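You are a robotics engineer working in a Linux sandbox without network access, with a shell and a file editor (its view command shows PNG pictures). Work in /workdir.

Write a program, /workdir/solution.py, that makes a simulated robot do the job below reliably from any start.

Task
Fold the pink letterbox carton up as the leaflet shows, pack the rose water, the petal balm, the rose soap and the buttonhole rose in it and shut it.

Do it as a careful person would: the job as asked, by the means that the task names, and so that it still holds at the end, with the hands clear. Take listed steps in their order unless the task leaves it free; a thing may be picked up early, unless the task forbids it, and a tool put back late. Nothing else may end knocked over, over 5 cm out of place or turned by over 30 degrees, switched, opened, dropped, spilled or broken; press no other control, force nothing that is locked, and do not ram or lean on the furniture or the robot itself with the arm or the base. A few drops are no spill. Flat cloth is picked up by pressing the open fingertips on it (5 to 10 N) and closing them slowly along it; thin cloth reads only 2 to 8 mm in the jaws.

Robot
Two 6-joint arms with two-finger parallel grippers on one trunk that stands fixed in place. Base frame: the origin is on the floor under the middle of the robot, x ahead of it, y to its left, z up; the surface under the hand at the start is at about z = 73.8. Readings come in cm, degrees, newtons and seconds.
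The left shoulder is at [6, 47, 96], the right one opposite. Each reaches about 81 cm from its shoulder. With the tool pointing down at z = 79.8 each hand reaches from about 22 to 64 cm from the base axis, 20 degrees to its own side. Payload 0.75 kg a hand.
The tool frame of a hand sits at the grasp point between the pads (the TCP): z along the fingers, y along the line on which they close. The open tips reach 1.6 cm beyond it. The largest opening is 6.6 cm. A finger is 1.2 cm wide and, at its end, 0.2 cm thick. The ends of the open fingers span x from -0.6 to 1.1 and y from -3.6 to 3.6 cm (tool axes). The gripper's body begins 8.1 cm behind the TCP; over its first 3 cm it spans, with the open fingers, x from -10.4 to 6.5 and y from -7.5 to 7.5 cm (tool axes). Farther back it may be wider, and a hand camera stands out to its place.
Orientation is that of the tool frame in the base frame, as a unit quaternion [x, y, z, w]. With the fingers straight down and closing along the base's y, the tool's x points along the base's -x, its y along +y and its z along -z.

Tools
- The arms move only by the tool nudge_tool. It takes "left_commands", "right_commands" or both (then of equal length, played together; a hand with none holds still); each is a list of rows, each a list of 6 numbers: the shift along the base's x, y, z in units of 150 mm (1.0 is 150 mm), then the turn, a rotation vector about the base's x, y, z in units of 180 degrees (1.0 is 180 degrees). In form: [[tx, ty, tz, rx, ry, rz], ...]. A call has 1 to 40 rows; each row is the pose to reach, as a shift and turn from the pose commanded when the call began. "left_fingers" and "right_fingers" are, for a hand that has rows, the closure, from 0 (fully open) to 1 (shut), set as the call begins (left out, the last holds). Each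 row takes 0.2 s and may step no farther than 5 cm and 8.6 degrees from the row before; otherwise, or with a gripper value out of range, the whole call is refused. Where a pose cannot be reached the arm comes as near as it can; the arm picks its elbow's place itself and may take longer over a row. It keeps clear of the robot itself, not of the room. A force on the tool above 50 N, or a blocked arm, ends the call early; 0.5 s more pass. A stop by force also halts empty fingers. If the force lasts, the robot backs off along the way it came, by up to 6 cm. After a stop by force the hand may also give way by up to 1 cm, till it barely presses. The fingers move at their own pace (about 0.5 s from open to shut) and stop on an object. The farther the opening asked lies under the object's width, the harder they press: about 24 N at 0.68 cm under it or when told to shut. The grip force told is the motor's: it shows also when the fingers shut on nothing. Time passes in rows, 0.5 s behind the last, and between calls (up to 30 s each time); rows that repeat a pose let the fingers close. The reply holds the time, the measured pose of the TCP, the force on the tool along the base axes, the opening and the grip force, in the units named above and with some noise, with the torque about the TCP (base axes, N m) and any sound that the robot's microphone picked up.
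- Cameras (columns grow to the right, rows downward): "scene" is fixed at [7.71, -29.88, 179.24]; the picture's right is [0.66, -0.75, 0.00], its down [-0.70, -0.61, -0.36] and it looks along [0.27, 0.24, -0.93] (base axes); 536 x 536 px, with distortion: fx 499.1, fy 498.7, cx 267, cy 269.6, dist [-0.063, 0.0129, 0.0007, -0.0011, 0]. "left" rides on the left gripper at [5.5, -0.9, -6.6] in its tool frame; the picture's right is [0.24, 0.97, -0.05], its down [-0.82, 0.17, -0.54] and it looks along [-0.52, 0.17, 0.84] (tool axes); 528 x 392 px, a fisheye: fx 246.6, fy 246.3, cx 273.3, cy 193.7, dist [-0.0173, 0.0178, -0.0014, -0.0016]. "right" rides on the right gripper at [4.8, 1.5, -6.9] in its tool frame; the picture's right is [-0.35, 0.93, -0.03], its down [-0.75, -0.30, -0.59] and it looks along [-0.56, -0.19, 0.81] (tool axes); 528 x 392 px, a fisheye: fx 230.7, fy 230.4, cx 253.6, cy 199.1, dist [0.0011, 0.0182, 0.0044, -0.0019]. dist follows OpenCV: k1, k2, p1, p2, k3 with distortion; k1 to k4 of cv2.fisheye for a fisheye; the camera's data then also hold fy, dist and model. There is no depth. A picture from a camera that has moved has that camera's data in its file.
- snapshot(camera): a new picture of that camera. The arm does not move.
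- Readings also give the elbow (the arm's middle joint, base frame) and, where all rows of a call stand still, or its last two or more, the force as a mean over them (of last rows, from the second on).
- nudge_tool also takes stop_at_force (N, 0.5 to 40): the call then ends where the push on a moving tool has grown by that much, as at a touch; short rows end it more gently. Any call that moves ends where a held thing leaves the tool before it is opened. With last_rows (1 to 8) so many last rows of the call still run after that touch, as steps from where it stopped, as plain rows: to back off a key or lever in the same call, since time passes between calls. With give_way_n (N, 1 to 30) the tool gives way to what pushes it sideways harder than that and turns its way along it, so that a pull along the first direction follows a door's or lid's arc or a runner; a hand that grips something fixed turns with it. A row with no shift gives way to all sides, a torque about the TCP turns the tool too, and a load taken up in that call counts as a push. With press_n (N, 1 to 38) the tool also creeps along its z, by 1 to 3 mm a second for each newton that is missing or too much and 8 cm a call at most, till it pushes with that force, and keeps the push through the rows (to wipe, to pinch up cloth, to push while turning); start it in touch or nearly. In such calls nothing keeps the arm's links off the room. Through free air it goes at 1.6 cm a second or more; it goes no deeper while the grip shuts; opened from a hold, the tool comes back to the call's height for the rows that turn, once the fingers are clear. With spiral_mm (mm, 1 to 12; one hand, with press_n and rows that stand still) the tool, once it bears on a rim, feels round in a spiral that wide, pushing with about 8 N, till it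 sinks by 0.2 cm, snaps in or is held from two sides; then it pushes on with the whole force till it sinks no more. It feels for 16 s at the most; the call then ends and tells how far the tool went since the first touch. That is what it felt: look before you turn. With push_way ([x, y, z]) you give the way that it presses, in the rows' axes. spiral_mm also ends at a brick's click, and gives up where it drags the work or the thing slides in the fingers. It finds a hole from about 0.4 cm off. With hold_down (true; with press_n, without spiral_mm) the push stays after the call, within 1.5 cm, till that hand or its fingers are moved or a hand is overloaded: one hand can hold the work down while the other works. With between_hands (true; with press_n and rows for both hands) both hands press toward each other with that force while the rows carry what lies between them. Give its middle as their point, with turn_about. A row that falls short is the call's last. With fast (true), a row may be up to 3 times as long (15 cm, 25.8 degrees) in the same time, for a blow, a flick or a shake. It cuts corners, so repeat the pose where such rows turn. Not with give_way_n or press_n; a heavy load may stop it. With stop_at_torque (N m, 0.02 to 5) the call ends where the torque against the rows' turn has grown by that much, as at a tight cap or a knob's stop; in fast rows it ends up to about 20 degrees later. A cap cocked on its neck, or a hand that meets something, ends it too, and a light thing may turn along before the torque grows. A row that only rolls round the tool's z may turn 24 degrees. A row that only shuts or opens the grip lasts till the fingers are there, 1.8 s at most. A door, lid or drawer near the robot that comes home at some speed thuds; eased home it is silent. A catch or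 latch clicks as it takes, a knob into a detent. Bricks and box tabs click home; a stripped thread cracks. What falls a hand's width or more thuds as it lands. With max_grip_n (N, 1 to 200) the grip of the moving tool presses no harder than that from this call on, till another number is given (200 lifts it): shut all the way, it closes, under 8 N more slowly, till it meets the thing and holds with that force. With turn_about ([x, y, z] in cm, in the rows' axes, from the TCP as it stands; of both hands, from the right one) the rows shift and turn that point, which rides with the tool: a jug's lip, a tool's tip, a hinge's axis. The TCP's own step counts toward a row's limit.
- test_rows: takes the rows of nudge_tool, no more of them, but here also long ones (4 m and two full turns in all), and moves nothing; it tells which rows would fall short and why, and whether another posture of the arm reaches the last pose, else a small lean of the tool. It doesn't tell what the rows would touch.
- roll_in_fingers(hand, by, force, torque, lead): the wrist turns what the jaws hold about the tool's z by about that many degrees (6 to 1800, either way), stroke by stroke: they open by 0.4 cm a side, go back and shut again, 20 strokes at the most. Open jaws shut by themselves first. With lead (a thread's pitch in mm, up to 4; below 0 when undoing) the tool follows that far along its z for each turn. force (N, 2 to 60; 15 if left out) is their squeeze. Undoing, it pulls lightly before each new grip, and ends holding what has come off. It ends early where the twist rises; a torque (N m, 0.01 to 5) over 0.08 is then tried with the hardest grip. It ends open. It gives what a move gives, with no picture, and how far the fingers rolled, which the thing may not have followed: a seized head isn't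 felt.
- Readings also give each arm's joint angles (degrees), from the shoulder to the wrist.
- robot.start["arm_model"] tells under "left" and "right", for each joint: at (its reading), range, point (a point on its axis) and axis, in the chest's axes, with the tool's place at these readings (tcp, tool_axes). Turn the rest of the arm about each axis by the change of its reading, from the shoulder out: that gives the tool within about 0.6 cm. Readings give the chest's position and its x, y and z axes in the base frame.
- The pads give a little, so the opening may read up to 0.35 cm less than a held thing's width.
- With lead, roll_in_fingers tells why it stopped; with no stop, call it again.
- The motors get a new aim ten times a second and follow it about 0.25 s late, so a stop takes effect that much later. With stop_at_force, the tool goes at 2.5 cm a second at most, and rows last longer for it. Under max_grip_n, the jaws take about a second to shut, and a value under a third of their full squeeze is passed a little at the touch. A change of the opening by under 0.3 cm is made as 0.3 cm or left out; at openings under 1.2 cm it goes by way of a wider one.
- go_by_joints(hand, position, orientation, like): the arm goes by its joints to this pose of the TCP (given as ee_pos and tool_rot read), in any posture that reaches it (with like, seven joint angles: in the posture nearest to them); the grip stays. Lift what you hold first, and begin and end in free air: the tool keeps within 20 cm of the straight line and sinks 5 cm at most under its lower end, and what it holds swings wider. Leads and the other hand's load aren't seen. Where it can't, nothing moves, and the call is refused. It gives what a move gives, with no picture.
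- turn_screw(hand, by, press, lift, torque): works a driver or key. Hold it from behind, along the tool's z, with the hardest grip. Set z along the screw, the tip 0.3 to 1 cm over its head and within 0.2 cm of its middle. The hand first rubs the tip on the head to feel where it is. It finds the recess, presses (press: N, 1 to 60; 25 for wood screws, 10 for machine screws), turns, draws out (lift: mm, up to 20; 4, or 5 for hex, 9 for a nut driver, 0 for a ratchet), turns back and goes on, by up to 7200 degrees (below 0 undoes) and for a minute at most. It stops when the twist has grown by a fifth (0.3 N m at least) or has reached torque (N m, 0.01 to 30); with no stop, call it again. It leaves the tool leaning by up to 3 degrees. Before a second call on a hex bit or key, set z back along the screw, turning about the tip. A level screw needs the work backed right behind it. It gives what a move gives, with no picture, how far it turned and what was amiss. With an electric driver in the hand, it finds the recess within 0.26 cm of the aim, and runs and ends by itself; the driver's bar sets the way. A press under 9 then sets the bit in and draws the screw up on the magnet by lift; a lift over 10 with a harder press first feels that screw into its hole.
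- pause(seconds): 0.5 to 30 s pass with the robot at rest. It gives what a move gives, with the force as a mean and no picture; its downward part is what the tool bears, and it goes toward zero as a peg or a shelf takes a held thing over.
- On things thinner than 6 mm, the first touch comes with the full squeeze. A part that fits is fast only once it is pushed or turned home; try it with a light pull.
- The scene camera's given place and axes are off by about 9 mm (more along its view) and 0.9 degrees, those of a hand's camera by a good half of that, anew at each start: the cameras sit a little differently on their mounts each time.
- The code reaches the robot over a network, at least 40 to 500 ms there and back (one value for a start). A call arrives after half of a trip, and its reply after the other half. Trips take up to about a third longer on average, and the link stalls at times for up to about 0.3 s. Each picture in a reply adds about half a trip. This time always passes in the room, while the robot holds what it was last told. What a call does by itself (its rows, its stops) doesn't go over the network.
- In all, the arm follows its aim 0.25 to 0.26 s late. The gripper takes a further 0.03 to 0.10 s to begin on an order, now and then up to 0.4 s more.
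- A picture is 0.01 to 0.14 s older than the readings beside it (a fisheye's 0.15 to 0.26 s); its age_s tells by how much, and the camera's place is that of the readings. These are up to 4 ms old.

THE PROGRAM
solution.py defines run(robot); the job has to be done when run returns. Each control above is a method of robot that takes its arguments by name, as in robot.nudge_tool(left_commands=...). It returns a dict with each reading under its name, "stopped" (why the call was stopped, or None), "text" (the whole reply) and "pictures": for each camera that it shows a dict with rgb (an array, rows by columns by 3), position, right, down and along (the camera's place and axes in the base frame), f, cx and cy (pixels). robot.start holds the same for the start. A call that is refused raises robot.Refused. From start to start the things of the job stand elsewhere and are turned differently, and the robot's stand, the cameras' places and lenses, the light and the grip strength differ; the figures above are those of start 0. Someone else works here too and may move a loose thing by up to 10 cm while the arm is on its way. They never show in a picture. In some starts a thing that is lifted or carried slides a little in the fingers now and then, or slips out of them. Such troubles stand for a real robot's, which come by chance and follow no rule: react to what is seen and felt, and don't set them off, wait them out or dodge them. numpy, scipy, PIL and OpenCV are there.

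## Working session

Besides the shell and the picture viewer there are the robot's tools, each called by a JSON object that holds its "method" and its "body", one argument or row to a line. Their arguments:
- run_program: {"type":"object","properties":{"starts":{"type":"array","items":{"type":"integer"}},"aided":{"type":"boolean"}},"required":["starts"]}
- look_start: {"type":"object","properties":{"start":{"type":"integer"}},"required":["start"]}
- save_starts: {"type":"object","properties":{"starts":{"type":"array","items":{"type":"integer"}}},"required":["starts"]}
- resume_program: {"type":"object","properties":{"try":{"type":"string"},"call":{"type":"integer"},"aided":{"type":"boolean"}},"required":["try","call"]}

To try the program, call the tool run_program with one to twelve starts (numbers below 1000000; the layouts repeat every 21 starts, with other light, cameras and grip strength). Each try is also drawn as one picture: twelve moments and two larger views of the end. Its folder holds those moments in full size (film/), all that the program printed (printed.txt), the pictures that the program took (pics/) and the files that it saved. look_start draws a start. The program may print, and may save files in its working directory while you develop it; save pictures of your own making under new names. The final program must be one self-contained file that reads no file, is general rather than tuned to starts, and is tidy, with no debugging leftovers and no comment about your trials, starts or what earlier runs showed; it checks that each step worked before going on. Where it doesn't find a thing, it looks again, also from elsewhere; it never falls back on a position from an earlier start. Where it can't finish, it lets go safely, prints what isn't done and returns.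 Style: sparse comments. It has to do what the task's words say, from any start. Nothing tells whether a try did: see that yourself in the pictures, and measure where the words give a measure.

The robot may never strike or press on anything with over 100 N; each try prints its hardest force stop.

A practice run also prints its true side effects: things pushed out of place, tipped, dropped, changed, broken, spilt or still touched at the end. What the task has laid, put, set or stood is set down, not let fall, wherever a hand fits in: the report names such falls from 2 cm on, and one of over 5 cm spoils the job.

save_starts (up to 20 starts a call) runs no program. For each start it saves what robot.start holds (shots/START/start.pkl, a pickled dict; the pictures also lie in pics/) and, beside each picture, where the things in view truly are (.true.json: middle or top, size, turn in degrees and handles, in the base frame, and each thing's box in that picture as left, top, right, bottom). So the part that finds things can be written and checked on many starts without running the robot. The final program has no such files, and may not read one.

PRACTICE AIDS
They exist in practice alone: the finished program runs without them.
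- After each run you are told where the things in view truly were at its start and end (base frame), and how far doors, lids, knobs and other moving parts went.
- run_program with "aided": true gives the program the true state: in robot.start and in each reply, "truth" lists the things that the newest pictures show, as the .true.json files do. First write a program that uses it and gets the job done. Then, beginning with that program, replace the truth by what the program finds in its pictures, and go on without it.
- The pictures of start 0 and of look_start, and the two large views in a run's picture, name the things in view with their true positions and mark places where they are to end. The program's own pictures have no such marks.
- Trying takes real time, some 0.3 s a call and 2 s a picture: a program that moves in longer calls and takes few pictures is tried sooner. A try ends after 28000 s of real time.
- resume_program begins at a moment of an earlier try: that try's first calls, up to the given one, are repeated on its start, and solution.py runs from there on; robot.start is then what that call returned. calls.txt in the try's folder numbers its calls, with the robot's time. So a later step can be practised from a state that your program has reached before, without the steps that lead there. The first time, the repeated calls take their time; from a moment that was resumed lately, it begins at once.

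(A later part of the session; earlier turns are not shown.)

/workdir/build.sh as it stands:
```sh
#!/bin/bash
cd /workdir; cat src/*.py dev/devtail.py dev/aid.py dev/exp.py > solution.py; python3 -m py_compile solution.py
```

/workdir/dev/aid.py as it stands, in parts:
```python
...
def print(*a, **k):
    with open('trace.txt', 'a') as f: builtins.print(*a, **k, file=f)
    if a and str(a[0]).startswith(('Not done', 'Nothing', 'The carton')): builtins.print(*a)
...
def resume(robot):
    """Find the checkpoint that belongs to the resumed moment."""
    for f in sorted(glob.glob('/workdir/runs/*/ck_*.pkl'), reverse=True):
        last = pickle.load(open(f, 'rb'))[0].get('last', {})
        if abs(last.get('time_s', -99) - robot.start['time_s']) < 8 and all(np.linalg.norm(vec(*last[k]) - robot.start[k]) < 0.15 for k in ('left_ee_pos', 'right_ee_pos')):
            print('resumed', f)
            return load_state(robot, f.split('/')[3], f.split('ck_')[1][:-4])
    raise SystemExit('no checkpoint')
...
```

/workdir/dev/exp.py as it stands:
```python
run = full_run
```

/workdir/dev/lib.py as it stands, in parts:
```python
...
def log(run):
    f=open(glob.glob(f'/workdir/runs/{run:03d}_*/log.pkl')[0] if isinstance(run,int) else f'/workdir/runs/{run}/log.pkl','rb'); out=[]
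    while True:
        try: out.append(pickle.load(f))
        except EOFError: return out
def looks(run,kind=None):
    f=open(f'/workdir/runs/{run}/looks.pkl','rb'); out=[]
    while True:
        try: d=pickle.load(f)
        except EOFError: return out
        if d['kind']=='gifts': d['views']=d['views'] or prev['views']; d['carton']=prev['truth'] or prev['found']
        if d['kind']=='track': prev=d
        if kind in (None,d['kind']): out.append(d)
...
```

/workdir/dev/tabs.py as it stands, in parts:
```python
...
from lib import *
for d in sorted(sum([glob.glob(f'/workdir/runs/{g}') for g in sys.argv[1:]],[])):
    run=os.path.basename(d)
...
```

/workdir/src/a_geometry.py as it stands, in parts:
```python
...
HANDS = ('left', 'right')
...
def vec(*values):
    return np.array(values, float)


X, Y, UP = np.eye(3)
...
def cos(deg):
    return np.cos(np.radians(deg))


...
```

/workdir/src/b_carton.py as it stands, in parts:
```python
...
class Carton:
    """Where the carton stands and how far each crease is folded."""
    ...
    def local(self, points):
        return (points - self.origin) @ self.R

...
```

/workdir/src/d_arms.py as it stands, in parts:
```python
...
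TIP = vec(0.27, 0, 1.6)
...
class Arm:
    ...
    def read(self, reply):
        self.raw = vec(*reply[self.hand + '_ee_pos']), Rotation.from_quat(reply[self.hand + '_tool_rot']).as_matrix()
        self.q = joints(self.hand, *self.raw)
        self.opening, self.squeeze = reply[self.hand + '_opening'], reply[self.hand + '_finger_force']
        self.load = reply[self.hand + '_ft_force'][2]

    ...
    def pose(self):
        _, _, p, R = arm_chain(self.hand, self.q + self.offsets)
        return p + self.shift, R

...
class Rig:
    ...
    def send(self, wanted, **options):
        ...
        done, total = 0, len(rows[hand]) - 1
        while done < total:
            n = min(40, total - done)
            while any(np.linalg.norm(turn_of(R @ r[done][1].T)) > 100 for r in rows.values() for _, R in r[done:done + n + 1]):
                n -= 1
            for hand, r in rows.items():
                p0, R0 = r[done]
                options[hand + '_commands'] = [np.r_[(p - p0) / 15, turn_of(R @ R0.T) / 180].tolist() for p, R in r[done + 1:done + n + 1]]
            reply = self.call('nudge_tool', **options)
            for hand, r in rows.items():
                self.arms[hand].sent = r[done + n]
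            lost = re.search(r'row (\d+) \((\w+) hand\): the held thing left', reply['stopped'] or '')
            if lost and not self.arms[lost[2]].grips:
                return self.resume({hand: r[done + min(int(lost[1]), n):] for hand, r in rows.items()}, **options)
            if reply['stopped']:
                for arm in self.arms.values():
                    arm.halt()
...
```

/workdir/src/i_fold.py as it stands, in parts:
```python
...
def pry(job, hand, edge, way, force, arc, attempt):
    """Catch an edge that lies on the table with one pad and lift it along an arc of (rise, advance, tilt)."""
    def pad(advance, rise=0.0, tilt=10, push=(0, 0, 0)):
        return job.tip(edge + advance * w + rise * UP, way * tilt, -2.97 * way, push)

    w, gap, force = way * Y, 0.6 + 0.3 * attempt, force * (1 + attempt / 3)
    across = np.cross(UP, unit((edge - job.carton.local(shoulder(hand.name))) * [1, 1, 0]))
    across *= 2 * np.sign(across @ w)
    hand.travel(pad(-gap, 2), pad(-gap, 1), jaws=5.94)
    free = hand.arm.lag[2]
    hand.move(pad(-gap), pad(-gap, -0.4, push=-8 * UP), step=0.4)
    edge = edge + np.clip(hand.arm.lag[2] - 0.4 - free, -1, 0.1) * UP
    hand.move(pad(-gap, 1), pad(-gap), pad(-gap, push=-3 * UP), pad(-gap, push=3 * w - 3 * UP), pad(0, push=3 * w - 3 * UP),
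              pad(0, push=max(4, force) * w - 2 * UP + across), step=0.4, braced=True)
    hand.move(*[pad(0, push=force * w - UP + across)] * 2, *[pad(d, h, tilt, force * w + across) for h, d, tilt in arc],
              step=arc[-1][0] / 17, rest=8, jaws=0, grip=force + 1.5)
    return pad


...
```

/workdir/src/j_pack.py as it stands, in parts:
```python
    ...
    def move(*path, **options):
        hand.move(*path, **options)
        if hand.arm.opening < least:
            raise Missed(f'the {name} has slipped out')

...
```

```bash
cd /workdir/dev; export OMP_NUM_THREADS=1 OPENBLAS_NUM_THREADS=1; cat > pries.py <<'E'
import sys
from lib import *
for d in sorted(sum((glob.glob(f'/workdir/runs/{g}') for g in sys.argv[1].split(',')),[])):
    run=d.split('/')[-1]
    try: L=[x for x in log(run) if x[1]=='nudge_tool']
    except Exception as e: continue
    cks=sorted(glob.glob(d+'/ck_*.pkl'),key=lambda f:int(f.split('ck_')[1][:-4]))
    lk=looks(run,'track')
    for i in range(2,len(L)-2):
        for h in HANDS:
            n,_,last,arms,_=L[i]; sent,aim,pose=arms[h]
            prev=L[i-1][3][h]; nxt=L[i+1][3][h]
            if abs(abs(np.degrees(np.arccos(-aim[1][2,2])))-10)<0.1 and abs(prev[1][0][2]-aim[0][2]-1.4)<0.01:
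                o,yaw,_=[k for k in lk if k['n']<=n][-1]['found']; c=Carton(o,yaw)
                at=c.local(aim[0]+aim[1]@TIP); kind='flap' if at[1]>0 else 'front' if abs(at[0])<1 else 'near' if (at[0]>0)==(cos(yaw)<0) else 'far'
                if len(sys.argv)>2 and kind not in sys.argv[2]: continue
                def f(k):
                    s,a,p=L[k][3][h]; return f"e{((p[0]-a[0])@c.R)[1:].round(2)} F{(vec(*L[k][2][h+'_ft_force'])@c.R)[1:].round(0)}"
                print(run[:3],run[9:],n,kind,f"free{(prev[2][0]-prev[1][0])[2]:.2f} probe {f(i)} | dz{nxt[2][0][2]-pose[0][2]:.2f} {f(i+1)} g{L[i+1][2][h+'_finger_force']} | {'OK' if L[i+2][2][h+'_opening']>0.2 else 'FAIL'} {L[i+2][2][h+'_opening']}".replace('  ',' '))
E
python3 pries.py '101_*,102_*' | sort -k4,4 -s | grep -vE " (front|far) .*OK"
```

```text
101 116 229 flap free-0.26 probe e[0.15 0.52] F[ 6. 30.] | dz0.02 e[0.64 0.04] F[19. 15.] g5.8 | OK 0.77
101 116 254 flap free0.24 probe e[0.  0.51] F[ 5. 30.] | dz-0.03 e[0.6 0.21] F[20. 18.] g7.0 | OK 1.67
101 210 293 flap free-0.22 probe e[0.16 0.25] F[ 7. 24.] | dz-0.00 e[ 0.04 -0.22] F[10. 9.] g3.3 | OK 1.75
101 211 266 flap free-0.23 probe e[ 0.15 -0.1 ] F[ 3. 17.] | dz0.05 e[-0.16 -0.18] F[7. 7.] g1.5 | OK 1.55
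101 213 337 flap free0.24 probe e[0.03 0.49] F[ 2. 23.] | dz-0.03 e[0.48 0.21] F[17. 15.] g5.2 | FAIL 0.06
101 213 362 flap free0.10 probe e[0.06 0.47] F[ 3. 24.] | dz0.03 e[-0.31 0.12] F[8. 6.] g1.5 | OK 0.92
101 215 252 flap free0.28 probe e[-0.02 0.46] F[ 1. 20.] | dz-0.01 e[0.48 0.27] F[16. 12.] g5.4 | OK 1.64
101 216 244 flap free0.00 probe e[0.19 0.15] F[ 2. 22.] | dz0.05 e[-0.04 0.05] F[8. 5.] g2.4 | OK 1.77
101 217 254 flap free-0.33 probe e[0.2 0.41] F[ 4. 36.] | dz0.01 e[ 0.72 -0.09] F[21. 16.] g6.8 | FAIL 0.0
101 217 279 flap free0.09 probe e[-0.15 0.39] F[ 2. 27.] | dz0.01 e[-0.17 0.1 ] F[11. 9.] g2.2 | OK 1.44
101 225 337 flap free0.10 probe e[0.16 0.45] F[ 2. 27.] | dz0.01 e[0.3 0.1] F[14. 11.] g4.1 | OK 1.89
101 226 262 flap free0.06 probe e[0.03 0.43] F[ 5. 24.] | dz0.01 e[0.57 0.07] F[18. 15.] g6.3 | OK 2.5
101 229 279 flap free0.08 probe e[0.05 0.35] F[ 2. 25.] | dz0.04 e[-0.02 0.11] F[12. 6.] g3.4 | OK 1.5
101 230 271 flap free0.20 probe e[0.09 0.6 ] F[ 3. 24.] | dz-0.01 e[0.09 0.19] F[13. 9.] g3.9 | OK 2.11
102 1010 297 flap free-0.03 probe e[0.23 0.47] F[ 4. 24.] | dz-0.02 e[ 0.66 -0.05] F[18. 16.] g5.7 | OK 2.2
102 1012 284 flap free-0.14 probe e[0.18 0.53] F[ 5. 30.] | dz0.00 e[0.63 0.03] F[18. 17.] g6.1 | FAIL 0.0
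102 1012 309 flap free-0.10 probe e[-0.16 0.52] F[ 4. 30.] | dz0.03 e[-0.18 0.04] F[9. 3.] g3.1 | OK 1.37
102 1016 219 flap free0.17 probe e[0.05 0.5 ] F[ 1. 21.] | dz0.03 e[-0.04 0.2 ] F[11. 7.] g3.6 | OK 2.69
102 1017 241 flap free-0.13 probe e[0.2 0.25] F[ 5. 27.] | dz0.07 e[ 0.07 -0.06] F[12. 7.] g3.9 | OK 2.14
102 1018 406 flap free0.11 probe e[0.03 0.59] F[ 4. 30.] | dz-0.02 e[0.08 0.09] F[10. 8.] g3.6 | OK 1.73
102 1020 240 flap free-0.17 probe e[0.18 0.4 ] F[ 5. 24.] | dz0.00 e[ 0.2 -0.1] F[12. 8.] g3.7 | OK 1.82
102 1021 268 flap free-0.16 probe e[0.17 0.35] F[ 3. 30.] | dz0.01 e[ 0.02 -0.13] F[9. 9.] g2.6 | OK 2.31
102 1022 241 flap free0.01 probe e[-0.01 0.45] F[ 1. 30.] | dz-0.03 e[ 0.63 -0.01] F[20. 16.] g6.2 | FAIL 0.03
102 1022 266 flap free0.13 probe e[-0.03 0.44] F[ 2. 19.] | dz-0.02 e[-0.18 0.11] F[6. 5.] g1.8 | OK 1.78
102 1023 227 flap free-0.00 probe e[0.13 0.49] F[ 3. 28.] | dz-0.03 e[ 0.3 -0.03] F[14. 12.] g4.2 | OK 2.38
102 1025 253 flap free-0.18 probe e[0.14 0.33] F[ 3. 26.] | dz0.03 e[ 0.37 -0.14] F[14. 12.] g4.5 | OK 1.49
102 1026 257 flap free-0.30 probe e[0.48 0.33] F[ 9. 32.] | dz0.03 e[ 0.85 -0.14] F[21. 18.] g6.7 | FAIL 0.0
102 1026 282 flap free0.09 probe e[0.07 0.34] F[ 6. 22.] | dz0.01 e[-0.09 0.1 ] F[10. 7.] g2.6 | OK 1.6
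102 216 249 flap free-0.30 probe e[0.14 0.13] F[ 2. 25.] | dz0.05 e[-0.1 -0.25] F[7. 5.] g1.7 | OK 2.04
101 116 138 front free0.02 probe e[-0.08 0.29] F[-3. 19.] | dz0.03 e[0.13 0.06] F[-11.  2.] g2.7 | FAIL 0.0
101 226 192 front free0.04 probe e[-0.08 0.32] F[-4. 20.] | dz0.03 e[0.07 0.07] F[-15.  6.] g4.1 | FAIL 0.0
101 116 92 near free0.10 probe e[0.06 0.34] F[-3. 24.] | dz0.03 e[-0.06 0.13] F[-9. 6.] g2.2 | OK 6.02
101 210 133 near free0.29 probe e[-0.09 0.37] F[-5. 22.] | dz-0.04 e[-0.66 0.25] F[-25. 21.] g7.6 | FAIL 0.0
101 210 158 near free0.04 probe e[-0.03 0.36] F[-5. 23.] | dz0.07 e[0.1 0.11] F[-11.  6.] g2.6 | OK 1.75
101 211 130 near free0.16 probe e[0.22 0.54] F[-6. 24.] | dz-0.03 e[-0.38 0.13] F[-18. 13.] g5.4 | OK 6.04
101 213 169 near free0.15 probe e[0.03 0.19] F[-2. 21.] | dz-0.07 e[-0.6  0.08] F[-24. 17.] g8.1 | FAIL 0.0
101 213 194 near free0.24 probe e[-0.15 0.18] F[-1. 17.] | dz-0.04 e[-0.88 0.2 ] F[-28. 25.] g10.1 | FAIL 0.06
101 213 219 near free0.02 probe e[-0.1  0.17] F[-5. 18.] | dz0.05 e[0.02 0.07] F[-12.  9.] g4.6 | OK 4.14
101 215 136 near free0.08 probe e[0.01 0.41] F[-5. 21.] | dz-0.00 e[-0.51 0.08] F[-20. 15.] g5.7 | OK 5.8
101 216 110 near free0.08 probe e[0.16 0.39] F[-3. 21.] | dz0.00 e[0.  0.08] F[-12.  6.] g2.6 | OK 4.95
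101 217 121 near free0.11 probe e[-0.09 0.34] F[-4. 27.] | dz0.02 e[-0.51 0.13] F[-15.  5.] g5.2 | OK 6.07
101 225 116 near free0.23 probe e[0.2 0.54] F[-6. 27.] | dz-0.05 e[-0.41 0.18] F[-22. 18.] g6.6 | OK 5.73
101 226 121 near free0.06 probe e[-0.09 0.32] F[-5. 28.] | dz-0.01 e[-0.53 0.04] F[-21. 14.] g5.9 | FAIL 0.0
101 226 146 near free0.18 probe e[0.  0.32] F[-3. 20.] | dz-0.03 e[-0.65 0.14] F[-22. 21.] g7.7 | OK 6.25
101 229 148 near free0.07 probe e[0.  0.39] F[-5. 22.] | dz0.01 e[0.03 0.07] F[-12.  6.] g3.5 | OK 2.53
101 230 133 near free0.10 probe e[-0.03 0.37] F[-6. 24.] | dz-0.01 e[0.01 0.09] F[-10.  6.] g2.2 | OK 4.42
102 1010 144 near free0.22 probe e[-0.01 0.4 ] F[-5. 22.] | dz-0.05 e[-0.64 0.17] F[-21. 21.] g7.4 | FAIL 0.0
102 1010 169 near free0.09 probe e[0.06 0.39] F[-2. 21.] | dz-0.03 e[-0.13 0.06] F[-14.  8.] g3.9 | OK 1.6
102 1012 136 near free0.25 probe e[0.12 0.29] F[ 3. 20.] | dz0.00 e[-0.47 0.25] F[-21. 19.] g7.6 | FAIL 0.11
102 1012 161 near free0.10 probe e[-0.13 0.31] F[-1. 22.] | dz0.03 e[-0.  0.13] F[-10.  6.] g1.6 | OK 5.46
102 1016 103 near free0.05 probe e[0.03 0.54] F[-5. 26.] | dz-0.02 e[-0.15 0.03] F[-15.  8.] g3.9 | OK 5.71
102 1017 102 near free0.23 probe e[0.02 0.38] F[-0. 24.] | dz-0.03 e[-0.44 0.19] F[-20. 16.] g7.1 | OK 6.03
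102 1018 159 near free0.25 probe e[0.  0.43] F[-5. 24.] | dz-0.03 e[-0.53 0.22] F[-22. 20.] g7.0 | FAIL 0.0
102 1018 184 near free0.22 probe e[-0.21 0.42] F[-2. 26.] | dz-0.03 e[-0.96 0.19] F[-27. 20.] g9.3 | FAIL 0.0
102 1018 209 near free0.06 probe e[0.06 0.43] F[-5. 22.] | dz-0.06 e[-1.03 0. ] F[-29. 21.] g11.2 | OK 3.48
102 1018 234 near free0.12 probe e[0.02 0.42] F[-1. 28.] | dz-0.08 e[-1.31 0.05] F[-36. 25.] g13.8 | FAIL 0.0
102 1018 259 near free0.18 probe e[-0.17 0.41] F[-5. 29.] | dz-0.05 e[-1.4  0.14] F[-31. 25.] g11.4 | FAIL 0.0
102 1018 284 near free0.19 probe e[-0.19 0.42] F[-4. 23.] | dz-0.07 e[-1.44 0.11] F[-33. 25.] g11.7 | OK 6.23
102 1020 107 near free0.11 probe e[0.02 0.4 ] F[-4. 24.] | dz0.01 e[0.01 0.12] F[-12.  9.] g2.8 | OK 5.25
102 1021 135 near free0.12 probe e[0.03 0.45] F[-4. 24.] | dz-0.02 e[-0.09 0.1 ] F[-16. 10.] g4.1 | OK 6.09
102 1022 123 near free0.07 probe e[-0.02 0.32] F[-6. 21.] | dz0.09 e[0.1 0.16] F[-8. 4.] g2.6 | OK 3.14
102 1023 110 near free0.20 probe e[0.09 0.47] F[-5. 22.] | dz0.00 e[-0.09 0.2 ] F[-17. 12.] g4.1 | OK 5.99
102 1025 110 near free0.14 probe e[-0.03 0.33] F[-2. 25.] | dz0.03 e[0.04 0.17] F[-13.  9.] g3.5 | OK 5.42
102 1026 122 near free0.04 probe e[-0.01 0.4 ] F[-8. 27.] | dz0.03 e[-0.07 0.07] F[-15. 10.] g4.3 | OK 5.32
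102 216 111 near free0.32 probe e[0.12 0.39] F[ 0. 20.] | dz0.02 e[-0.28 0.34] F[-19. 14.] g5.7 | OK 5.79/workdir/dev/pries.py:13: RuntimeWarning: invalid value encountered in arccos
  if abs(abs(np.degrees(np.arccos(-aim[1][2,2])))-10)<0.1 and abs(prev[1][0][2]-aim[0][2]-1.4)<0.01:
```

```bash
cd /workdir; python3 - <<'E'
import sys; sys.path.insert(0,'/workdir/dev')
f='src/i_fold.py'; s=open(f).read()
old="""    hand.move(pad(-gap, 1), pad(-gap), pad(-gap, push=-3 * UP), pad(-gap, push=3 * w - 3 * UP), pad(0, push=3 * w - 3 * UP),
              pad(0, push=max(4, force) * w - 2 * UP + across), step=0.4, braced=True)
"""
new="""    for _ in range(5):
        hand.move(pad(-gap), pad(-gap, 1), pad(-gap), pad(-gap, push=-3 * UP), pad(-gap, push=3 * w - 3 * UP), pad(0, push=3 * w - 3 * UP),
                  pad(0, push=max(4, force) * w - 2 * UP + across), step=0.4, braced=True)
        jammed = hand.arm.load > 11 and hand.arm.lag @ job.carton.R @ w < -0.25
        if not jammed:
            break
        edge = edge + 0.12 * UP
"""
assert old in s; open(f,'w').write(s.replace(old,new))
E
cat src/j_pack.py src/k_shut.py
```

```text
# ---------------------------------------------------------------- moving the gifts and the carton

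@contextmanager
def attempting(job, name, hand, take):
    """Remember a grip that fails, so that another is preferred next time."""
    try:
        yield
    except Missed:
        job.failed_grips.append((name, hand.name, take))
        raise


def approach(job, name, goal, dragged):
    """Bring a hand over a gift and see it from close by; gives the hand and its axes for taking and for laying."""
    for _ in range(4):
        middle, along = job.gifts[name]
        plan = plan_grip(job, name, goal, dragged)
        if plan[0] > EASY + 80 + 150 * dragged:
            raise Missed(f'the {name} is out of reach')
        hand, take, lay = job.hands[plan[1]], *plan[2:]
        hand.other.park()
        with attempting(job, name, hand, take):
            hand.travel(job.fixed(*peering(*gripping(name, job.gifts[name], take))), height=14, step=4, jaws=OPEN)
            job.rig.settle(hand.name, within=0.3)
            seen = find_gifts([job.rig.view(hand.name)], middle[2], (middle[:2] - 13, middle[:2] + 13), lenience=0.2)
            if name not in seen:
                raise Missed(f'the {name} is not where it seemed')
        job.gifts[name] = seen[name]
        twist = {BALM: 0, ROSE: wrap(seen[name][1] - along)}.get(name, wrap(2 * (seen[name][1] - along)) / 2)
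        if np.linalg.norm(seen[name][0] - middle) < 1.5 and abs(twist) < 12:
            return hand, rot(UP, twist) @ take, lay
    raise Missed(f'the {name} does not lie still')


def carry(job, name, goal, height):
    """Take a gift to a (middle, direction) and set it down there; with no height, along the table."""
    def at(place, R, up=0.0):
        return job.fixed(gripping(name, place, R)[0] + up * UP, R)

    def move(*path, **options):
        hand.move(*path, **options)
        if hand.arm.opening < least:
            raise Missed(f'the {name} has slipped out')

    _, width, _, force = GIFTS[name]
    hand, take, lay = approach(job, name, goal, not height)
    lying, least = job.gifts[name], 0.9 * width - 0.47
    job.taken[name] = lying[0]
    try:
        with attempting(job, name, hand, take):
            hand.move(at(lying, take, 4), at(lying, take), step=1.2, jaws=width + 3 - 2 * abs(take[2, 1]))
            hand.pinch(least, (1.1 if height else 1.5) * width + 0.5, force)
            move(at(lying, take, 1.2 if height else 0.2), rest=2)
            if height:
                hand.travel(at(goal, lay, height - 2), height=height)
                job.rig.settle(hand.name)
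                job.confirm()
            move(at(goal, lay))
    except Missed:
        if hand.arm.grips and hand.arm.opening > least and height:
            hand.move(hand.here(up=3))
            job.rig.go(hand.name, (gripping(name, lying, take)[0] + 12 * UP, take))
            hand.travel(at(lying, take), step=1.2)
        raise
    hand.let_go(hand.arm.opening + 1, at(goal, lay, 9))
    job.gifts[name] = goal


def clearance(areas):
    """Function that tells how far points lie from the convex hulls of some sets of points."""
    free = np.ones((260, 400), np.uint8)
    for points in areas:
        cv2.fillConvexPoly(free, cv2.convexHull(np.round(2 * points[:, 1::-1] + [200, 40]).astype(np.int32)), 0)
    distance = cv2.distanceTransform(free, cv2.DIST_L2, 5) / 2
    return lambda points: sample(distance, 2 * points[None, :, ::-1] + [200, 40]).min()


def sliding(carton, goal, n):
    return [Carton(carton.origin + (goal.origin - carton.origin) * t, carton.yaw + wrap(goal.yaw - carton.yaw) * t, carton.angles)
            for t in np.linspace(0, 1, n + 1)]


def work_place(job, stage):
    """Where the arms can best fold the carton's front (stage 0) or its back (1), and the room that the fingers need there."""
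    c = job.carton
    x = np.clip(c.origin[0], 42, 43.5 - stage)
    place = Carton((x, job.near * (4.5 + 1.3 * (x - 42)) * (1 - stage), c.origin[2]), 90 + job.near * (90 - 9 * stage), c.angles)
    boxes = [(-4, 4, -25, 0), (-18, 18, -20, 0)] if stage == 0 else [(-7, 0, 0, 39), (-15, 15, -11, 15)]
    return place, [np.array([place.at(x * job.near, y, 0) for x in box[:2] for y in box[2:]]) for box in boxes]


def outline(*cartons):
    return np.array([c.on(name, x, y) for c in cartons for name in NAMES for x, y in PANELS[name][3]])


def room_needed(job, stage):
    place, areas = work_place(job, stage)
    return areas + [outline(*sliding(job.carton, place, 12))]


def margin(job):
    """Function that tells how far points lie inside the table's edges."""
    edges = find_table(job.views, job.carton.origin[2], np.array([job.carton.origin] + [lying[0] for lying in job.gifts.values()])[:, :2])
    return lambda points: min(far - (points @ out).max() for out, far in edges)


def handy(p):
    """The nearest place to this one where an arm works with ease."""
    way = min(((shoulder(hand) - p) * [1, 1, 0] for hand in HANDS), key=np.linalg.norm)
    p = p + way - unit(way) * np.clip(np.linalg.norm(way), 28, 52)
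    return p + X * max(0, 31 - p[0])


def best_spot(job, name, spots, limit, dragged=False):
    """Of some (drawback, spot), the best one when the effort of taking a gift there is counted in."""
    best = (np.inf, None)
    for drawback, spot in sorted(spots, key=lambda spot: spot[0])[:120]:
        if drawback < best[0]:
            cost = plan_grip(job, name, spot, dragged)[0]
            if cost < limit and drawback + 0.3 * cost < best[0]:
                best = (drawback + 0.3 * cost, spot)
    return best[1]


def fetch(job, name):
    """Draw a gift that lies awkwardly for the arms along the table to where it is easier to take."""
    def room(p):
        return min(radius + 5, clear(discs + (p - middle)[:2]), inside(discs + (p - middle)[:2]) + 2)

    middle, along = job.gifts[name]
    discs, radius = footprint(name, middle, along)
    clear = clearance([outline(job.carton)] + [footprint(other, *lying)[0] for other, lying in job.gifts.items() if other != name])
    inside, spots = margin(job), []
    for a in range(0, 360, 15):
        for distance in range(3, 16, 2):
            p = middle + distance * vec(cos(a), sin(a), 0)
            if room(p) < min(room(middle), radius + 3.5):
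                break
            spots.append((5 * np.linalg.norm(handy(p) - p) - 8 * room(p) + distance, (p, along)))
    spot = best_spot(job, name, spots, EASY + 130, dragged=True)
    if not spot:
        raise Missed(f'the {name} is out of reach')
    carry(job, name, spot, 0)


def lay_flat(job):
    """Tip the balm over if it has come to stand on its rim near where it was last taken."""
    middle = job.taken[BALM]
    clear = clearance([outline(job.carton)] + [footprint(name, *lying)[0] for name, lying in job.gifts.items()])
    seen = [(at, along) for likeness, _, at, along in sightings(job.views[0], middle[2], [ON_RIM], (middle[:2] - 12, middle[:2] + 12))
            if likeness > 0.85 and clear(at[None, :2]) > 3]
    if not seen:
        return
    at, along = min(seen, key=lambda s: np.linalg.norm(s[0] - middle))
    way = max((rot(UP, along + a) @ X for a in (90, -90)),
              key=lambda way: min(6, clear((at + 5 * way)[None, :2])) - np.linalg.norm(handy(at) - at - way))
    hand = job.hands[min(HANDS, key=lambda hand: np.linalg.norm(at - shoulder(hand)))]
    R = min((hand_axes(hand.name, at, lean(at - shoulder(hand.name), tilt)) for tilt in (0, -20, 20, 40)),
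            key=lambda R: strain(hand.name, at + 5 * UP, R))
    hand.travel(job.fixed(*tip_at(at - 4 * way + 4 * UP, R)), height=14, step=4, jaws=0)
    hand.move(*[job.fixed(*tip_at(at + 2 * way + height * UP, R)) for height in (4, 12)], step=0.5)


def free_spot(job, name, stage):
    """The nearest place on bare table where a gift is out of the way, if it is easy to take there."""
    middle, along = job.gifts[name]
    others = [np.vstack([footprint(other, p, a)[0] for p in (at, handy(at))]) for other, (at, a) in job.gifts.items() if other != name]
    now, later, apart = clearance(room_needed(job, stage)), clearance(room_needed(job, 1)), clearance(others)
    known = clearance([np.vstack([*others, middle[:2], *(area[:, :2] for area in room_needed(job, 0))])])
    around = np.array([lying[0][:2] + 5 * vec(cos(a), sin(a)) for lying in job.gifts.values() for a in range(0, 360, 20)])
    bare, inside, spots = bare_table(job.views, middle[2], around), margin(job), []
    for p in (vec(x, y, middle[2]) for x in range(30, 66, 2) for y in range(-60, 61, 2)):
        for twist in {BALM: (0,), ROSE: (0, -45, 45, -90, 90)}.get(name, (0, -45, 45, 90)):
            discs, radius = footprint(name, p, along + twist)
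            if now(discs) > radius + 2.2 and apart(discs) > radius + 6 and inside(discs) > radius + 1:
                doubt = max(known(disc[None]) for disc in discs[::2]) + 15 * (1 - bare(discs, radius + 2))
                spots.append((np.linalg.norm(p - middle) + abs(twist) / 20 + 0.3 * doubt ** 2 + 3 * np.linalg.norm(handy(p) - p)
                              + 25 * (later(discs) < radius + 2.2), (p, along + twist)))
    return best_spot(job, name, spots, EASY)


def make_room(job, stage):
    """Put the gifts aside that lie where the carton is to go."""
    def in_the_way():
        job.look_around()
        distance = clearance(room_needed(job, stage))
        return [name for name, lying in job.gifts.items() for discs, radius in [footprint(name, *lying)] if distance(discs) < radius + 1]

    def put_aside(name):
        spot = free_spot(job, name, stage)
        carry(job, name, spot, 8.5) if spot else fetch(job, name)

    job.until('make room', in_the_way, put_aside)


def towing(job, hand, place, points):
    """Waypoints on which a fingertip takes the blank along by the best of some points, each with its edge's outward normal, if any."""
    def option(point, out, R):
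        c, press = job.carton, 5 if out.any() else 8
        tips = [step.at(*(point + 0.45 * out)) for step in sliding(c, place, 6)]
        way, out = tips[-1] - tips[0] + 1e-3, c.R @ out
        start, end = tips[0] + out, tips[-1] + 0.2 * unit(way)
        stops = [(start + 3 * UP, 0 * UP), (start, 0 * UP), (start, -UP), (tips[0], -out / 2 - UP), *[(p, unit(way) / 2 - UP) for p in (*tips, end)],
                 *[(end, share * UP) for share in (-1, -0.75, -0.4, 0, 0.4)], (end + 0.6 * out + 1.5 * UP, 0 * UP)]
        cost = sum(strain(hand.name, *tip_at(p, R)[:2]) for p in tips) + R[2, 2] - abs(point[1] - 6) / 50 + way @ out
        return cost, [job.fixed(*tip_at(p, R, 0, press * push)) for p, push in stops]

    leans = [frame(lean(vec(x, -SIDE[hand.name]), tilt), -X) for x in (1, -1) for tilt in (12, 24, 32, 40)]
    return min((option(*point, R) for point in points for R in leans), key=lambda option: option[0])[1]


def push_blank(job, place, by_edges):
    """Slide the flat blank with a fingertip of each hand."""
    def on_face(*points):
        return [(vec(x * job.near, y, 0.35), 0 * UP) for x, y in points]

    def on_edge(*points):
        return [(vec(s * x, y, 0.07), vec(s * cos(a), sin(a), 0)) for x, y, a in points for s in (1, -1)]

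    if by_edges:
        points = (on_edge((0, -19.3, -90), (9.7, -17, 0), (12.6, -13.8, -90), (15.45, -4, 0)),
                  on_edge((0, 33.2, 90), (8.6, 31, 15), (12, 27.1, 69), (14.2, 22.5, 0), (14.8, 12.8, 27)))
    else:
        points = on_face((0, -6), (-8, -5), (8, -5)), on_face((-4, 27), (-8, 25), (-8, 17), (-6, 14))
    fore, rear = (towing(job, hand, place, spots) for hand, spots in zip((job.fore, job.rear), points))
    job.rear.travel(rear[0], step=4, height=12, jaws=0)
    job.fore.travel(fore[0], step=4, height=12, jaws=0)
    job.confirm()
    job.fore.move(*fore[1:], other=rear[1:])
    halfway, job.carton = sliding(job.carton, place, 2)[1:]
    job.fore.move(job.fore.here(up=8), job.tip((0, -17, 12), 10), other=[job.rear.here(up=10)], step=3)
    job.carton = halfway


def draw_tray(job, place):
    """Slide the carton by its front wall."""
    hand = job.fore
    hand.hold_front_wall()
    hand.move(*[job.fixed(*c.to_base(*hand.here()[:2])) for c in sliding(job.carton, place, 6)], step=0.6, rest=3)
    job.carton = place


def slide(job, stage):
    """Make room for the carton at its place and bring it there; where the fingertips slip on its face, they push its edges."""
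    place, gaps = work_place(job, stage)[0], []

    def stroke(_):
        gaps.append(job.carton.apart(place, (-6, 27)))
        if stage:
            draw_tray(job, place)
        else:
            push_blank(job, place, by_edges=len(gaps) % 4 and any(after > 0.6 * before for before, after in zip(gaps, gaps[1:])))

    def there():
        return (abs(job.carton.origin - place.origin)[:2] < [0.8, 1.5]).all() and abs(wrap(job.carton.yaw - place.yaw)) < 2.5

    make_room(job, stage)
    if not there():
        job.insist('slide the carton into reach', stroke, there, tries=20, moved=12)


def pack(job):
    def slot(layout, name):
        return job.carton.at(*layout[name][:2], 0.45), job.carton.yaw + layout[name][2]

    def lies_in(name):
        if name not in job.gifts:
            return name in job.packed
        middle = job.gifts[name][0]
        return (abs(job.carton.local(middle)[:2]) < [9.5, 7.5]).all() if name in job.packed else np.linalg.norm(middle - slot(layout, name)[0]) < 1.5

    def unpacked():
        job.look_around()
        return [name for name in GIFTS if not lies_in(name)]

    def put_in(name):
        job.packed.discard(name)
        if name not in job.gifts:
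            if name == BALM and name in job.taken:
                lay_flat(job)
            raise Missed(f'the {name} is not to be seen lying flat')
        if plan_grip(job, name, slot(layout, name))[0] > EASY:
            fetch(job, name)
        carry(job, name, slot(layout, name), 10)
        job.packed.add(name)

    job.look_around()
    layout = min(arrangements(), key=lambda layout: sum(min(2 * EASY, plan_grip(job, name, slot(layout, name))[0]) for name in job.gifts))
    job.until('pack', unpacked, put_in)


# ---------------------------------------------------------------- shutting the lid

def raise_lid(job):
    """Lift the lid by its flap, scoop the shut fingers under it and push the back wall up."""
    hand = job.rear

    def under_lid(a, r):
        return job.tip((0, 13.45 + r * cos(a), 0.4 + r * sin(a)), -48)

    def behind_wall(a, tilt, force=0):
        return job.tip(FLAT.folded({'back': a}).on('back', 0, 12.35, -0.3), -tilt, 0, -force * Y)

    def lift(attempt):
        job.fore.hold_front_wall()
        take_flap(job)
        hand.move(*[by_flap(job, 0, a, 54, x=3) for a in (25, 50, 70 + 4 * attempt)], step=1.5, rest=5)
        hand.move(by_flap(job, 0, 50, 58, x=3), by_flap(job, 0, 25, 85), step=1.5)
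        hand.move(by_flap(job, 0, 22, 66), step=1.5)
        hand.let_go(3, by_flap(job, 0, 22, 66, 8))

    def scoop(attempt):
        job.fore.hold_front_wall()
        hand.travel(job.tip((0, 35, 10), -40), job.tip((0, 32, 2.5), -48), under_lid(8, 13), height=13, step=1.5, jaws=0)
        hand.move(under_lid(25, 13), under_lid(45, 12.5), under_lid(70, 10), under_lid(82, 6), job.tip((0, 15.3, 2), -48),
                  job.tip((0, 14.6, 0.25), -45), job.tip((0, 13, 0.25), -45))
        hand.move(behind_wall(20, 45, 1), behind_wall(45, 48, 1), behind_wall(72, 55, 2), behind_wall(86, 58, 2), step=0.6, rest=10, braced=True)
        hand.move(behind_wall(60, 55), behind_wall(40, 55), job.tip((0, 17, 6), -65), step=1.2, braced=True)

    if job.angle('back', 'lid') < 14:
        job.insist('lift the lid', lift, lambda: job.angle('back', 'lid') > 11, {'back': 2, 'lid': 20, 'flap': 64})
    if job.angle('back') < 22:
        job.insist('push the back wall up', scoop, lambda: job.angle('back') > 22, {'back': 35, 'lid': 31})


def shut_lid(job):
    """The rear hand brings back wall and lid over with its open jaws; the fore hand tucks the flap in and presses the lid home."""
    fore, rear = job.fore, job.rear

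    def at(y, z, tilt=50, down=0):
        return job.tip((0, y, z), tilt, 0, -down * UP)

    def behind(a, tilt, force=0):
        return job.tip(FLAT.folded({'back': a}).on('back', 0, 12.15, -0.3), -tilt, OPEN / 2, -force * Y)

    def on_flap(ajar, flap, force, along=3.7, off=0):
        shape = FLAT.folded({'back': 87, 'lid': 93 - ajar, 'flap': flap})
        return job.tip(shape.on('flap', 0, 28.7 + along, -0.35 - off), 50, 0, force * Y)

    def shut(attempt):
        raise_lid(job)
        fore.release()
        fore.travel(at(-11, 4), at(-8.6, 4), step=1.5, jaws=0)
        if attempt:
            rear.travel(at(24, 8, -70), height=12)
        rear.move(*[at(16.5, 6.8, -74)] * 2, behind(48, 74), jaws=OPEN)
        rear.move(behind(70, 72, 1), behind(82, 62, 1), behind(84, 45, 1), behind(85, 32), step=0.6, braced=True)
        fore.move(at(-12, 5), at(-13, 10))
        job.look({'back': 86.5, 'lid': 70.5, 'flap': 64})
        ajar, flap = 180 - job.angle('back', 'lid'), job.angle('flap')
        if not 16 < ajar < 32:
            raise Missed('the lid does not come down')
        fore.move(on_flap(ajar, flap - 3, 0, off=1), on_flap(ajar, 80, 1), step=0.8)
        fore.move(on_flap(ajar, 95, 1.5), on_flap(23, 112, 2), other=[behind(86, 32, 1), behind(86, 31, 2)], step=0.5)
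        fore.move(on_flap(18, 112, 2, 3.3), on_flap(13, 104, 2, 2.5), other=[behind(86, 26, 2), behind(87, 21, 2)], step=0.4)
        fore.move(at(-9, 7, 45), at(-9, 11, 45), at(-5.5, 11, 45), at(-5.8, 5.6, 45), at(-5.8, 5.6, 45, 1.5), step=0.8, rest=3)
        rear.move(behind(70, 30), at(18, 16, -30))
        fore.move(at(-6, 8, 45), at(-13, 15, 45))

    job.insist('shut the lid', shut, lambda: job.angle('back', 'lid') > 175 and job.angle('back') > 80,
               {'back': 88, 'lid': 92, 'flap': 87}, {'back': 50, 'lid': 52, 'flap': 45})
```

```bash
cd /workdir; ./build.sh
```

```text
(no output)
```

{"method": "run_program", "body": {
  "starts": [1018,1029,1030,1032,1034,1035,1036,1040,1045,1048,1049,1026]
}}

```text
start 1018: the program ran to its end; ended at 1090 s after 454 calls; force stops 1, the hardest at 68 N; side effects: none; picture: runs/103_start1018/film.png
truly, at the start (base frame, cm): pink letterbox carton middle [43.3, -1.0, 74.7], turned 153.0 degrees; rose water middle [41.2, 27.4, 76.0], turned 32.0 degrees; pink letterbox carton inside top [43.3, -1.2, 74.9], turned 153.0 degrees; petal balm middle [29.0, -39.1, 75.7], turned 140.0 degrees; rose soap middle [62.7, 21.4, 75.7], turned 11.0 degrees; buttonhole rose middle [50.7, -40.7, 77.4], turned -74.0 degrees; pink letterbox carton lid middle [33.8, -19.9, 74.7], turned to 0.0 degrees (shut 90.0, open 0.0); pink letterbox carton back wall middle [38.4, -10.7, 74.7], turned to -0.0 degrees (shut 90.0, open 0.0); pink letterbox carton left lid wing middle [44.1, -25.5, 74.7], turned to 0.0 degrees (shut 90.0, open 0.0); pink letterbox carton right front ear middle [36.8, 14.3, 74.7], turned to -0.0 degrees (shut 90.0, open 0.0); pink letterbox carton right side middle [31.9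, 4.8, 74.7], turned to 0.0 degrees (shut 90.0, open 0.0); pink letterbox carton left back ear middle [49.9, -16.4, 74.7], turned to 0.0 degrees (shut 90.0, open 0.0); pink letterbox carton lid flap middle [29.3, -28.7, 74.7], turned to 0.0 degrees (shut 90.0, open 0.0); pink letterbox carton right lid wing middle [23.2, -14.9, 74.7], turned to 0.0 degrees (shut 90.0, open 0.0); pink letterbox carton right back ear middle [27.1, -4.8, 74.7], turned to 0.0 degrees (shut 90.0, open 0.0); pink letterbox carton front wall middle [48.3, 8.6, 74.7], turned to -0.0 degrees (shut 90.0, open 0.0)
truly, at the end (base frame, cm): pink letterbox carton middle [43.3, 1.7, 74.7], turned 173.0 degrees; pink letterbox carton wall top middle [44.2, 9.5, 80.0], turned to 90.9 degrees (shut 90.0, open 0.0); pink letterbox carton front wall middle [44.2, 9.8, 77.4], turned to 89.5 degrees (shut 90.0, open 0.0); pink letterbox carton inner wall middle [44.1, 9.1, 77.4], turned to 88.3 degrees (shut 90.0, open 0.0); pink letterbox carton lid flap middle [44.1, 8.7, 77.3], turned to 86.1 degrees (shut 90.0, open 0.0); pink letterbox carton back wall middle [42.3, -6.5, 77.4], turned to 88.2 degrees (shut 90.0, open 0.0); pink letterbox carton lid middle [43.2, 1.0, 79.8], turned to 93.8 degrees (shut 90.0, open 0.0); pink letterbox carton left side middle [53.3, 0.5, 77.4], turned to 91.4 degrees (shut 90.0, open 0.0); pink letterbox carton right lid wing middle [33.9, 2.4, 77.7], turned to 97.4 degrees (shut 90.0, open 0.0); pink letterbox carton right side middle [33.3, 2.9, 77.4], turned to 91.4 degrees (shut 90.0, open 0.0); leaflet middle [76.0, -6.0, 87.9], turned -110.0 degrees
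truly, parts that move: pink letterbox carton lid turns from 90 (shut) to 0 (open) degrees: 0 at the start, -0.1 to 93.8 on the way, 93.8 at the end; pink letterbox carton back wall turns from 90 (shut) to 0 (open) degrees: -0 at the start, -0.5 to 90.5 on the way, 88.2 at the end; pink letterbox carton left lid wing turns from 90 (shut) to 0 (open) degrees: 0 at the start, -0.4 to 172 on the way, 99.5 at the end; pink letterbox carton right front ear turns from 90 (shut) to 0 (open) degrees: -0 at the start, -67.4 to 147.6 on the way, 89.6 at the end; pink letterbox carton right side turns from 90 (shut) to 0 (open) degrees: 0 at the start, 0 to 159.6 on the way, 91.4 at the end; pink letterbox carton left back ear turns from 90 (shut) to 0 (open) degrees: 0 at the start, -67.6 to 153.1 on the way, 90 at the end; pink letterbox carton lid flap turns from 90 (shut) to 0 (open) degrees: 0 at the start, -17 to 122.2 on the way, 86.1 at the end; pink letterbox carton right lid wing turns from 90 (shut) to 0 (open) degrees: 0 at the start, 0 to 169.2 on the way, 97.4 at the end
The carton is folded, packed and shut.

start 1029: the program ran to its end; ended at 1045 s after 440 calls; force stops 0; side effects: none; picture: runs/103_start1029/film.png
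truly, at the start (base frame, cm): pink letterbox carton middle [32.7, -0.8, 73.9], turned 143.0 degrees; rose water middle [26.4, -57.4, 75.0], turned -42.0 degrees; pink letterbox carton inside top [32.6, -0.9, 74.1], turned 143.0 degrees; petal balm middle [57.7, 19.9, 75.0], turned 92.0 degrees; rose soap middle [45.4, 25.6, 74.9], turned -136.0 degrees; buttonhole rose middle [46.5, -42.0, 76.5], turned -131.0 degrees; pink letterbox carton front wall middle [39.2, 7.9, 73.9], turned to -0.0 degrees (shut 90.0, open 0.0); pink letterbox carton wall top middle [41.0, 10.3, 73.9], turned to -0.0 degrees (shut 90.0, open 0.0); pink letterbox carton left lid wing middle [29.3, -25.0, 73.9], turned to 0.0 degrees (shut 90.0, open 0.0); pink letterbox carton left back ear middle [36.5, -17.1, 73.9], turned to 0.0 degrees (shut 90.0, open 0.0); pink letterbox carton right front ear middle [28.9, 15.5, 73.9], turned to -0.0 degrees (shut 90.0, open 0.0); pink letterbox carton inner wall middle [42.7, 12.6, 73.9], turned to -0.0 degrees (shut 90.0, open 0.0); pink letterbox carton right side middle [22.4, 6.9, 73.9], turned to 0.0 degrees (shut 90.0, open 0.0); pink letterbox carton left front ear middle [49.4, 0.1, 73.9], turned to -0.0 degrees (shut 90.0, open 0.0); pink letterbox carton lid middle [20.0, -17.7, 73.9], turned to -0.0 degrees (shut 90.0, open 0.0); pink letterbox carton back wall middle [26.2, -9.5, 73.9], turned to -0.0 degrees (shut 90.0, open 0.0)
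truly, at the end (base frame, cm): pink letterbox carton wall top middle [43.5, 7.5, 79.2], turned to 91.2 degrees (shut 90.0, open 0.0); pink letterbox carton front wall middle [43.6, 7.9, 76.6], turned to 89.5 degrees (shut 90.0, open 0.0); pink letterbox carton lid flap middle [43.4, 6.7, 76.9], turned to 87.2 degrees (shut 90.0, open 0.0); pink letterbox carton inner wall middle [43.4, 7.2, 76.6], turned to 88.1 degrees (shut 90.0, open 0.0); pink letterbox carton back wall middle [40.4, -8.3, 76.6], turned to 87.8 degrees (shut 90.0, open 0.0); pink letterbox carton lid middle [41.9, -0.9, 79.2], turned to 92.6 degrees (shut 90.0, open 0.0); pink letterbox carton right lid wing middle [32.5, 1.3, 77.1], turned to 93.3 degrees (shut 90.0, open 0.0); pink letterbox carton left side middle [52.0, -2.1, 76.6], turned to 89.6 degrees (shut 90.0, open 0.0); pink letterbox carton right side middle [32.0, 1.8, 76.6], turned to 89.7 degrees (shut 90.0, open 0.0); leaflet middle [72.0, -22.0, 87.1], turned -100.0 degrees
truly, parts that move: pink letterbox carton front wall turns from 90 (shut) to 0 (open) degrees: -0 at the start, -0 to 90.5 on the way, 89.5 at the end; pink letterbox carton wall top turns from 90 (shut) to 0 (open) degrees: -0 at the start, -0 to 98.2 on the way, 91.2 at the end; pink letterbox carton left lid wing turns from 90 (shut) to 0 (open) degrees: 0 at the start, 0 to 162.4 on the way, 93.4 at the end; pink letterbox carton left back ear turns from 90 (shut) to 0 (open) degrees: 0 at the start, -68.2 to 172 on the way, 99.3 at the end; pink letterbox carton right front ear turns from 90 (shut) to 0 (open) degrees: -0 at the start, -66.5 to 148.2 on the way, 89.6 at the end; pink letterbox carton inner wall turns from 90 (shut) to 0 (open) degrees: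 -0 at the start, -0 to 104.3 on the way, 88.1 at the end; pink letterbox carton right side turns from 90 (shut) to 0 (open) degrees: 0 at the start, 0 to 159 on the way, 89.7 at the end; pink letterbox carton left front ear turns from 90 (shut) to 0 (open) degrees: -0 at the start, -61.6 to 150.1 on the way, 89.6 at the end
The carton is folded, packed and shut.

start 1030: the program ran to its end; ended at 1046 s after 456 calls; force stops 0; side effects: none; picture: runs/103_start1030/film.png
truly, at the start (base frame, cm): pink letterbox carton middle [42.7, 27.4, 74.7], turned 154.0 degrees; rose water middle [31.5, 52.7, 75.8], turned 176.0 degrees; pink letterbox carton inside top [42.6, 27.3, 74.9], turned 154.0 degrees; petal balm middle [36.4, -21.4, 75.9], turned 84.0 degrees; rose soap middle [39.7, 62.1, 75.7], turned -145.0 degrees; buttonhole rose middle [59.8, -15.8, 76.8], turned -38.0 degrees; pink letterbox carton lid flap middle [29.0, -0.4, 74.7], turned to 0.0 degrees (shut 90.0, open 0.0); pink letterbox carton lid middle [33.4, 8.5, 74.7], turned to 0.0 degrees (shut 90.0, open 0.0); pink letterbox carton right lid wing middle [22.7, 13.3, 74.7], turned to 0.0 degrees (shut 90.0, open 0.0); pink letterbox carton right front ear middle [35.9, 42.7, 74.7], turned to -0.0 degrees (shut 90.0, open 0.0); pink letterbox carton left lid wing middle [43.8, 3.0, 74.7], turned to 0.0 degrees (shut 90.0, open 0.0); pink letterbox carton back wall middle [37.9, 17.7, 74.7], turned to -0.0 degrees (shut 90.0, open 0.0); pink letterbox carton right side middle [31.1, 33.1, 74.7], turned to 0.0 degrees (shut 90.0, open 0.0); pink letterbox carton wall top middle [48.7, 39.8, 74.7], turned to -0.0 degrees (shut 90.0, open 0.0); pink letterbox carton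 front wall middle [47.4, 37.2, 74.7], turned to -0.0 degrees (shut 90.0, open 0.0); pink letterbox carton inner wall middle [50.0, 42.5, 74.7], turned to -0.0 degrees (shut 90.0, open 0.0)
truly, at the end (base frame, cm): pink letterbox carton wall top middle [44.0, 8.2, 80.0], turned to 91.9 degrees (shut 90.0, open 0.0); pink letterbox carton front wall middle [44.1, 8.5, 77.4], turned to 89.5 degrees (shut 90.0, open 0.0); pink letterbox carton inner wall middle [44.0, 7.8, 77.4], turned to 87.3 degrees (shut 90.0, open 0.0); pink letterbox carton lid flap middle [43.9, 7.3, 77.5], turned to 86.3 degrees (shut 90.0, open 0.0); pink letterbox carton lid middle [42.7, -0.3, 79.9], turned to 93.5 degrees (shut 90.0, open 0.0); pink letterbox carton back wall middle [41.6, -7.8, 77.4], turned to 87.8 degrees (shut 90.0, open 0.0); pink letterbox carton right lid wing middle [33.3, 1.4, 77.8], turned to 94.3 degrees (shut 90.0, open 0.0); pink letterbox carton left side middle [52.9, -1.1, 77.4], turned to 89.7 degrees (shut 90.0, open 0.0); pink letterbox carton right side middle [32.8, 1.9, 77.4], turned to 89.7 degrees (shut 90.0, open 0.0); leaflet middle [74.0, 17.8, 87.9], turned -80.0 degrees
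truly, parts that move: pink letterbox carton lid flap turns from 90 (shut) to 0 (open) degrees: 0 at the start, -17.5 to 121.1 on the way, 86.3 at the end; pink letterbox carton lid turns from 90 (shut) to 0 (open) degrees: 0 at the start, -0.2 to 93.5 on the way, 93.5 at the end; pink letterbox carton right lid wing turns from 90 (shut) to 0 (open) degrees: 0 at the start, -0.1 to 164.2 on the way, 94.3 at the end; pink letterbox carton right front ear turns from 90 (shut) to 0 (open) degrees: -0 at the start, -67.3 to 147.2 on the way, 89.6 at the end; pink letterbox carton left lid wing turns from 90 (shut) to 0 (open) degrees: 0 at the start, 0 to 165.8 on the way, 95.5 at the end; pink letterbox carton back wall turns from 90 (shut) to 0 (open) degrees: -0 at the start, -0.3 to 90.5 on the way, 87.8 at the end; pink letterbox carton right side turns from 90 (shut) to 0 (open) degrees: 0 at the start, 0 to 159.5 on the way, 89.7 at the end; pink letterbox carton wall top turns from 90 (shut) to 0 (open) degrees: -0 at the start, -0 to 97.8 on the way, 91.9 at the end
The carton is folded, packed and shut.

start 1032: the program ran to its end; ended at 1056 s after 445 calls; force stops 0; side effects: none; picture: runs/103_start1032/film.png
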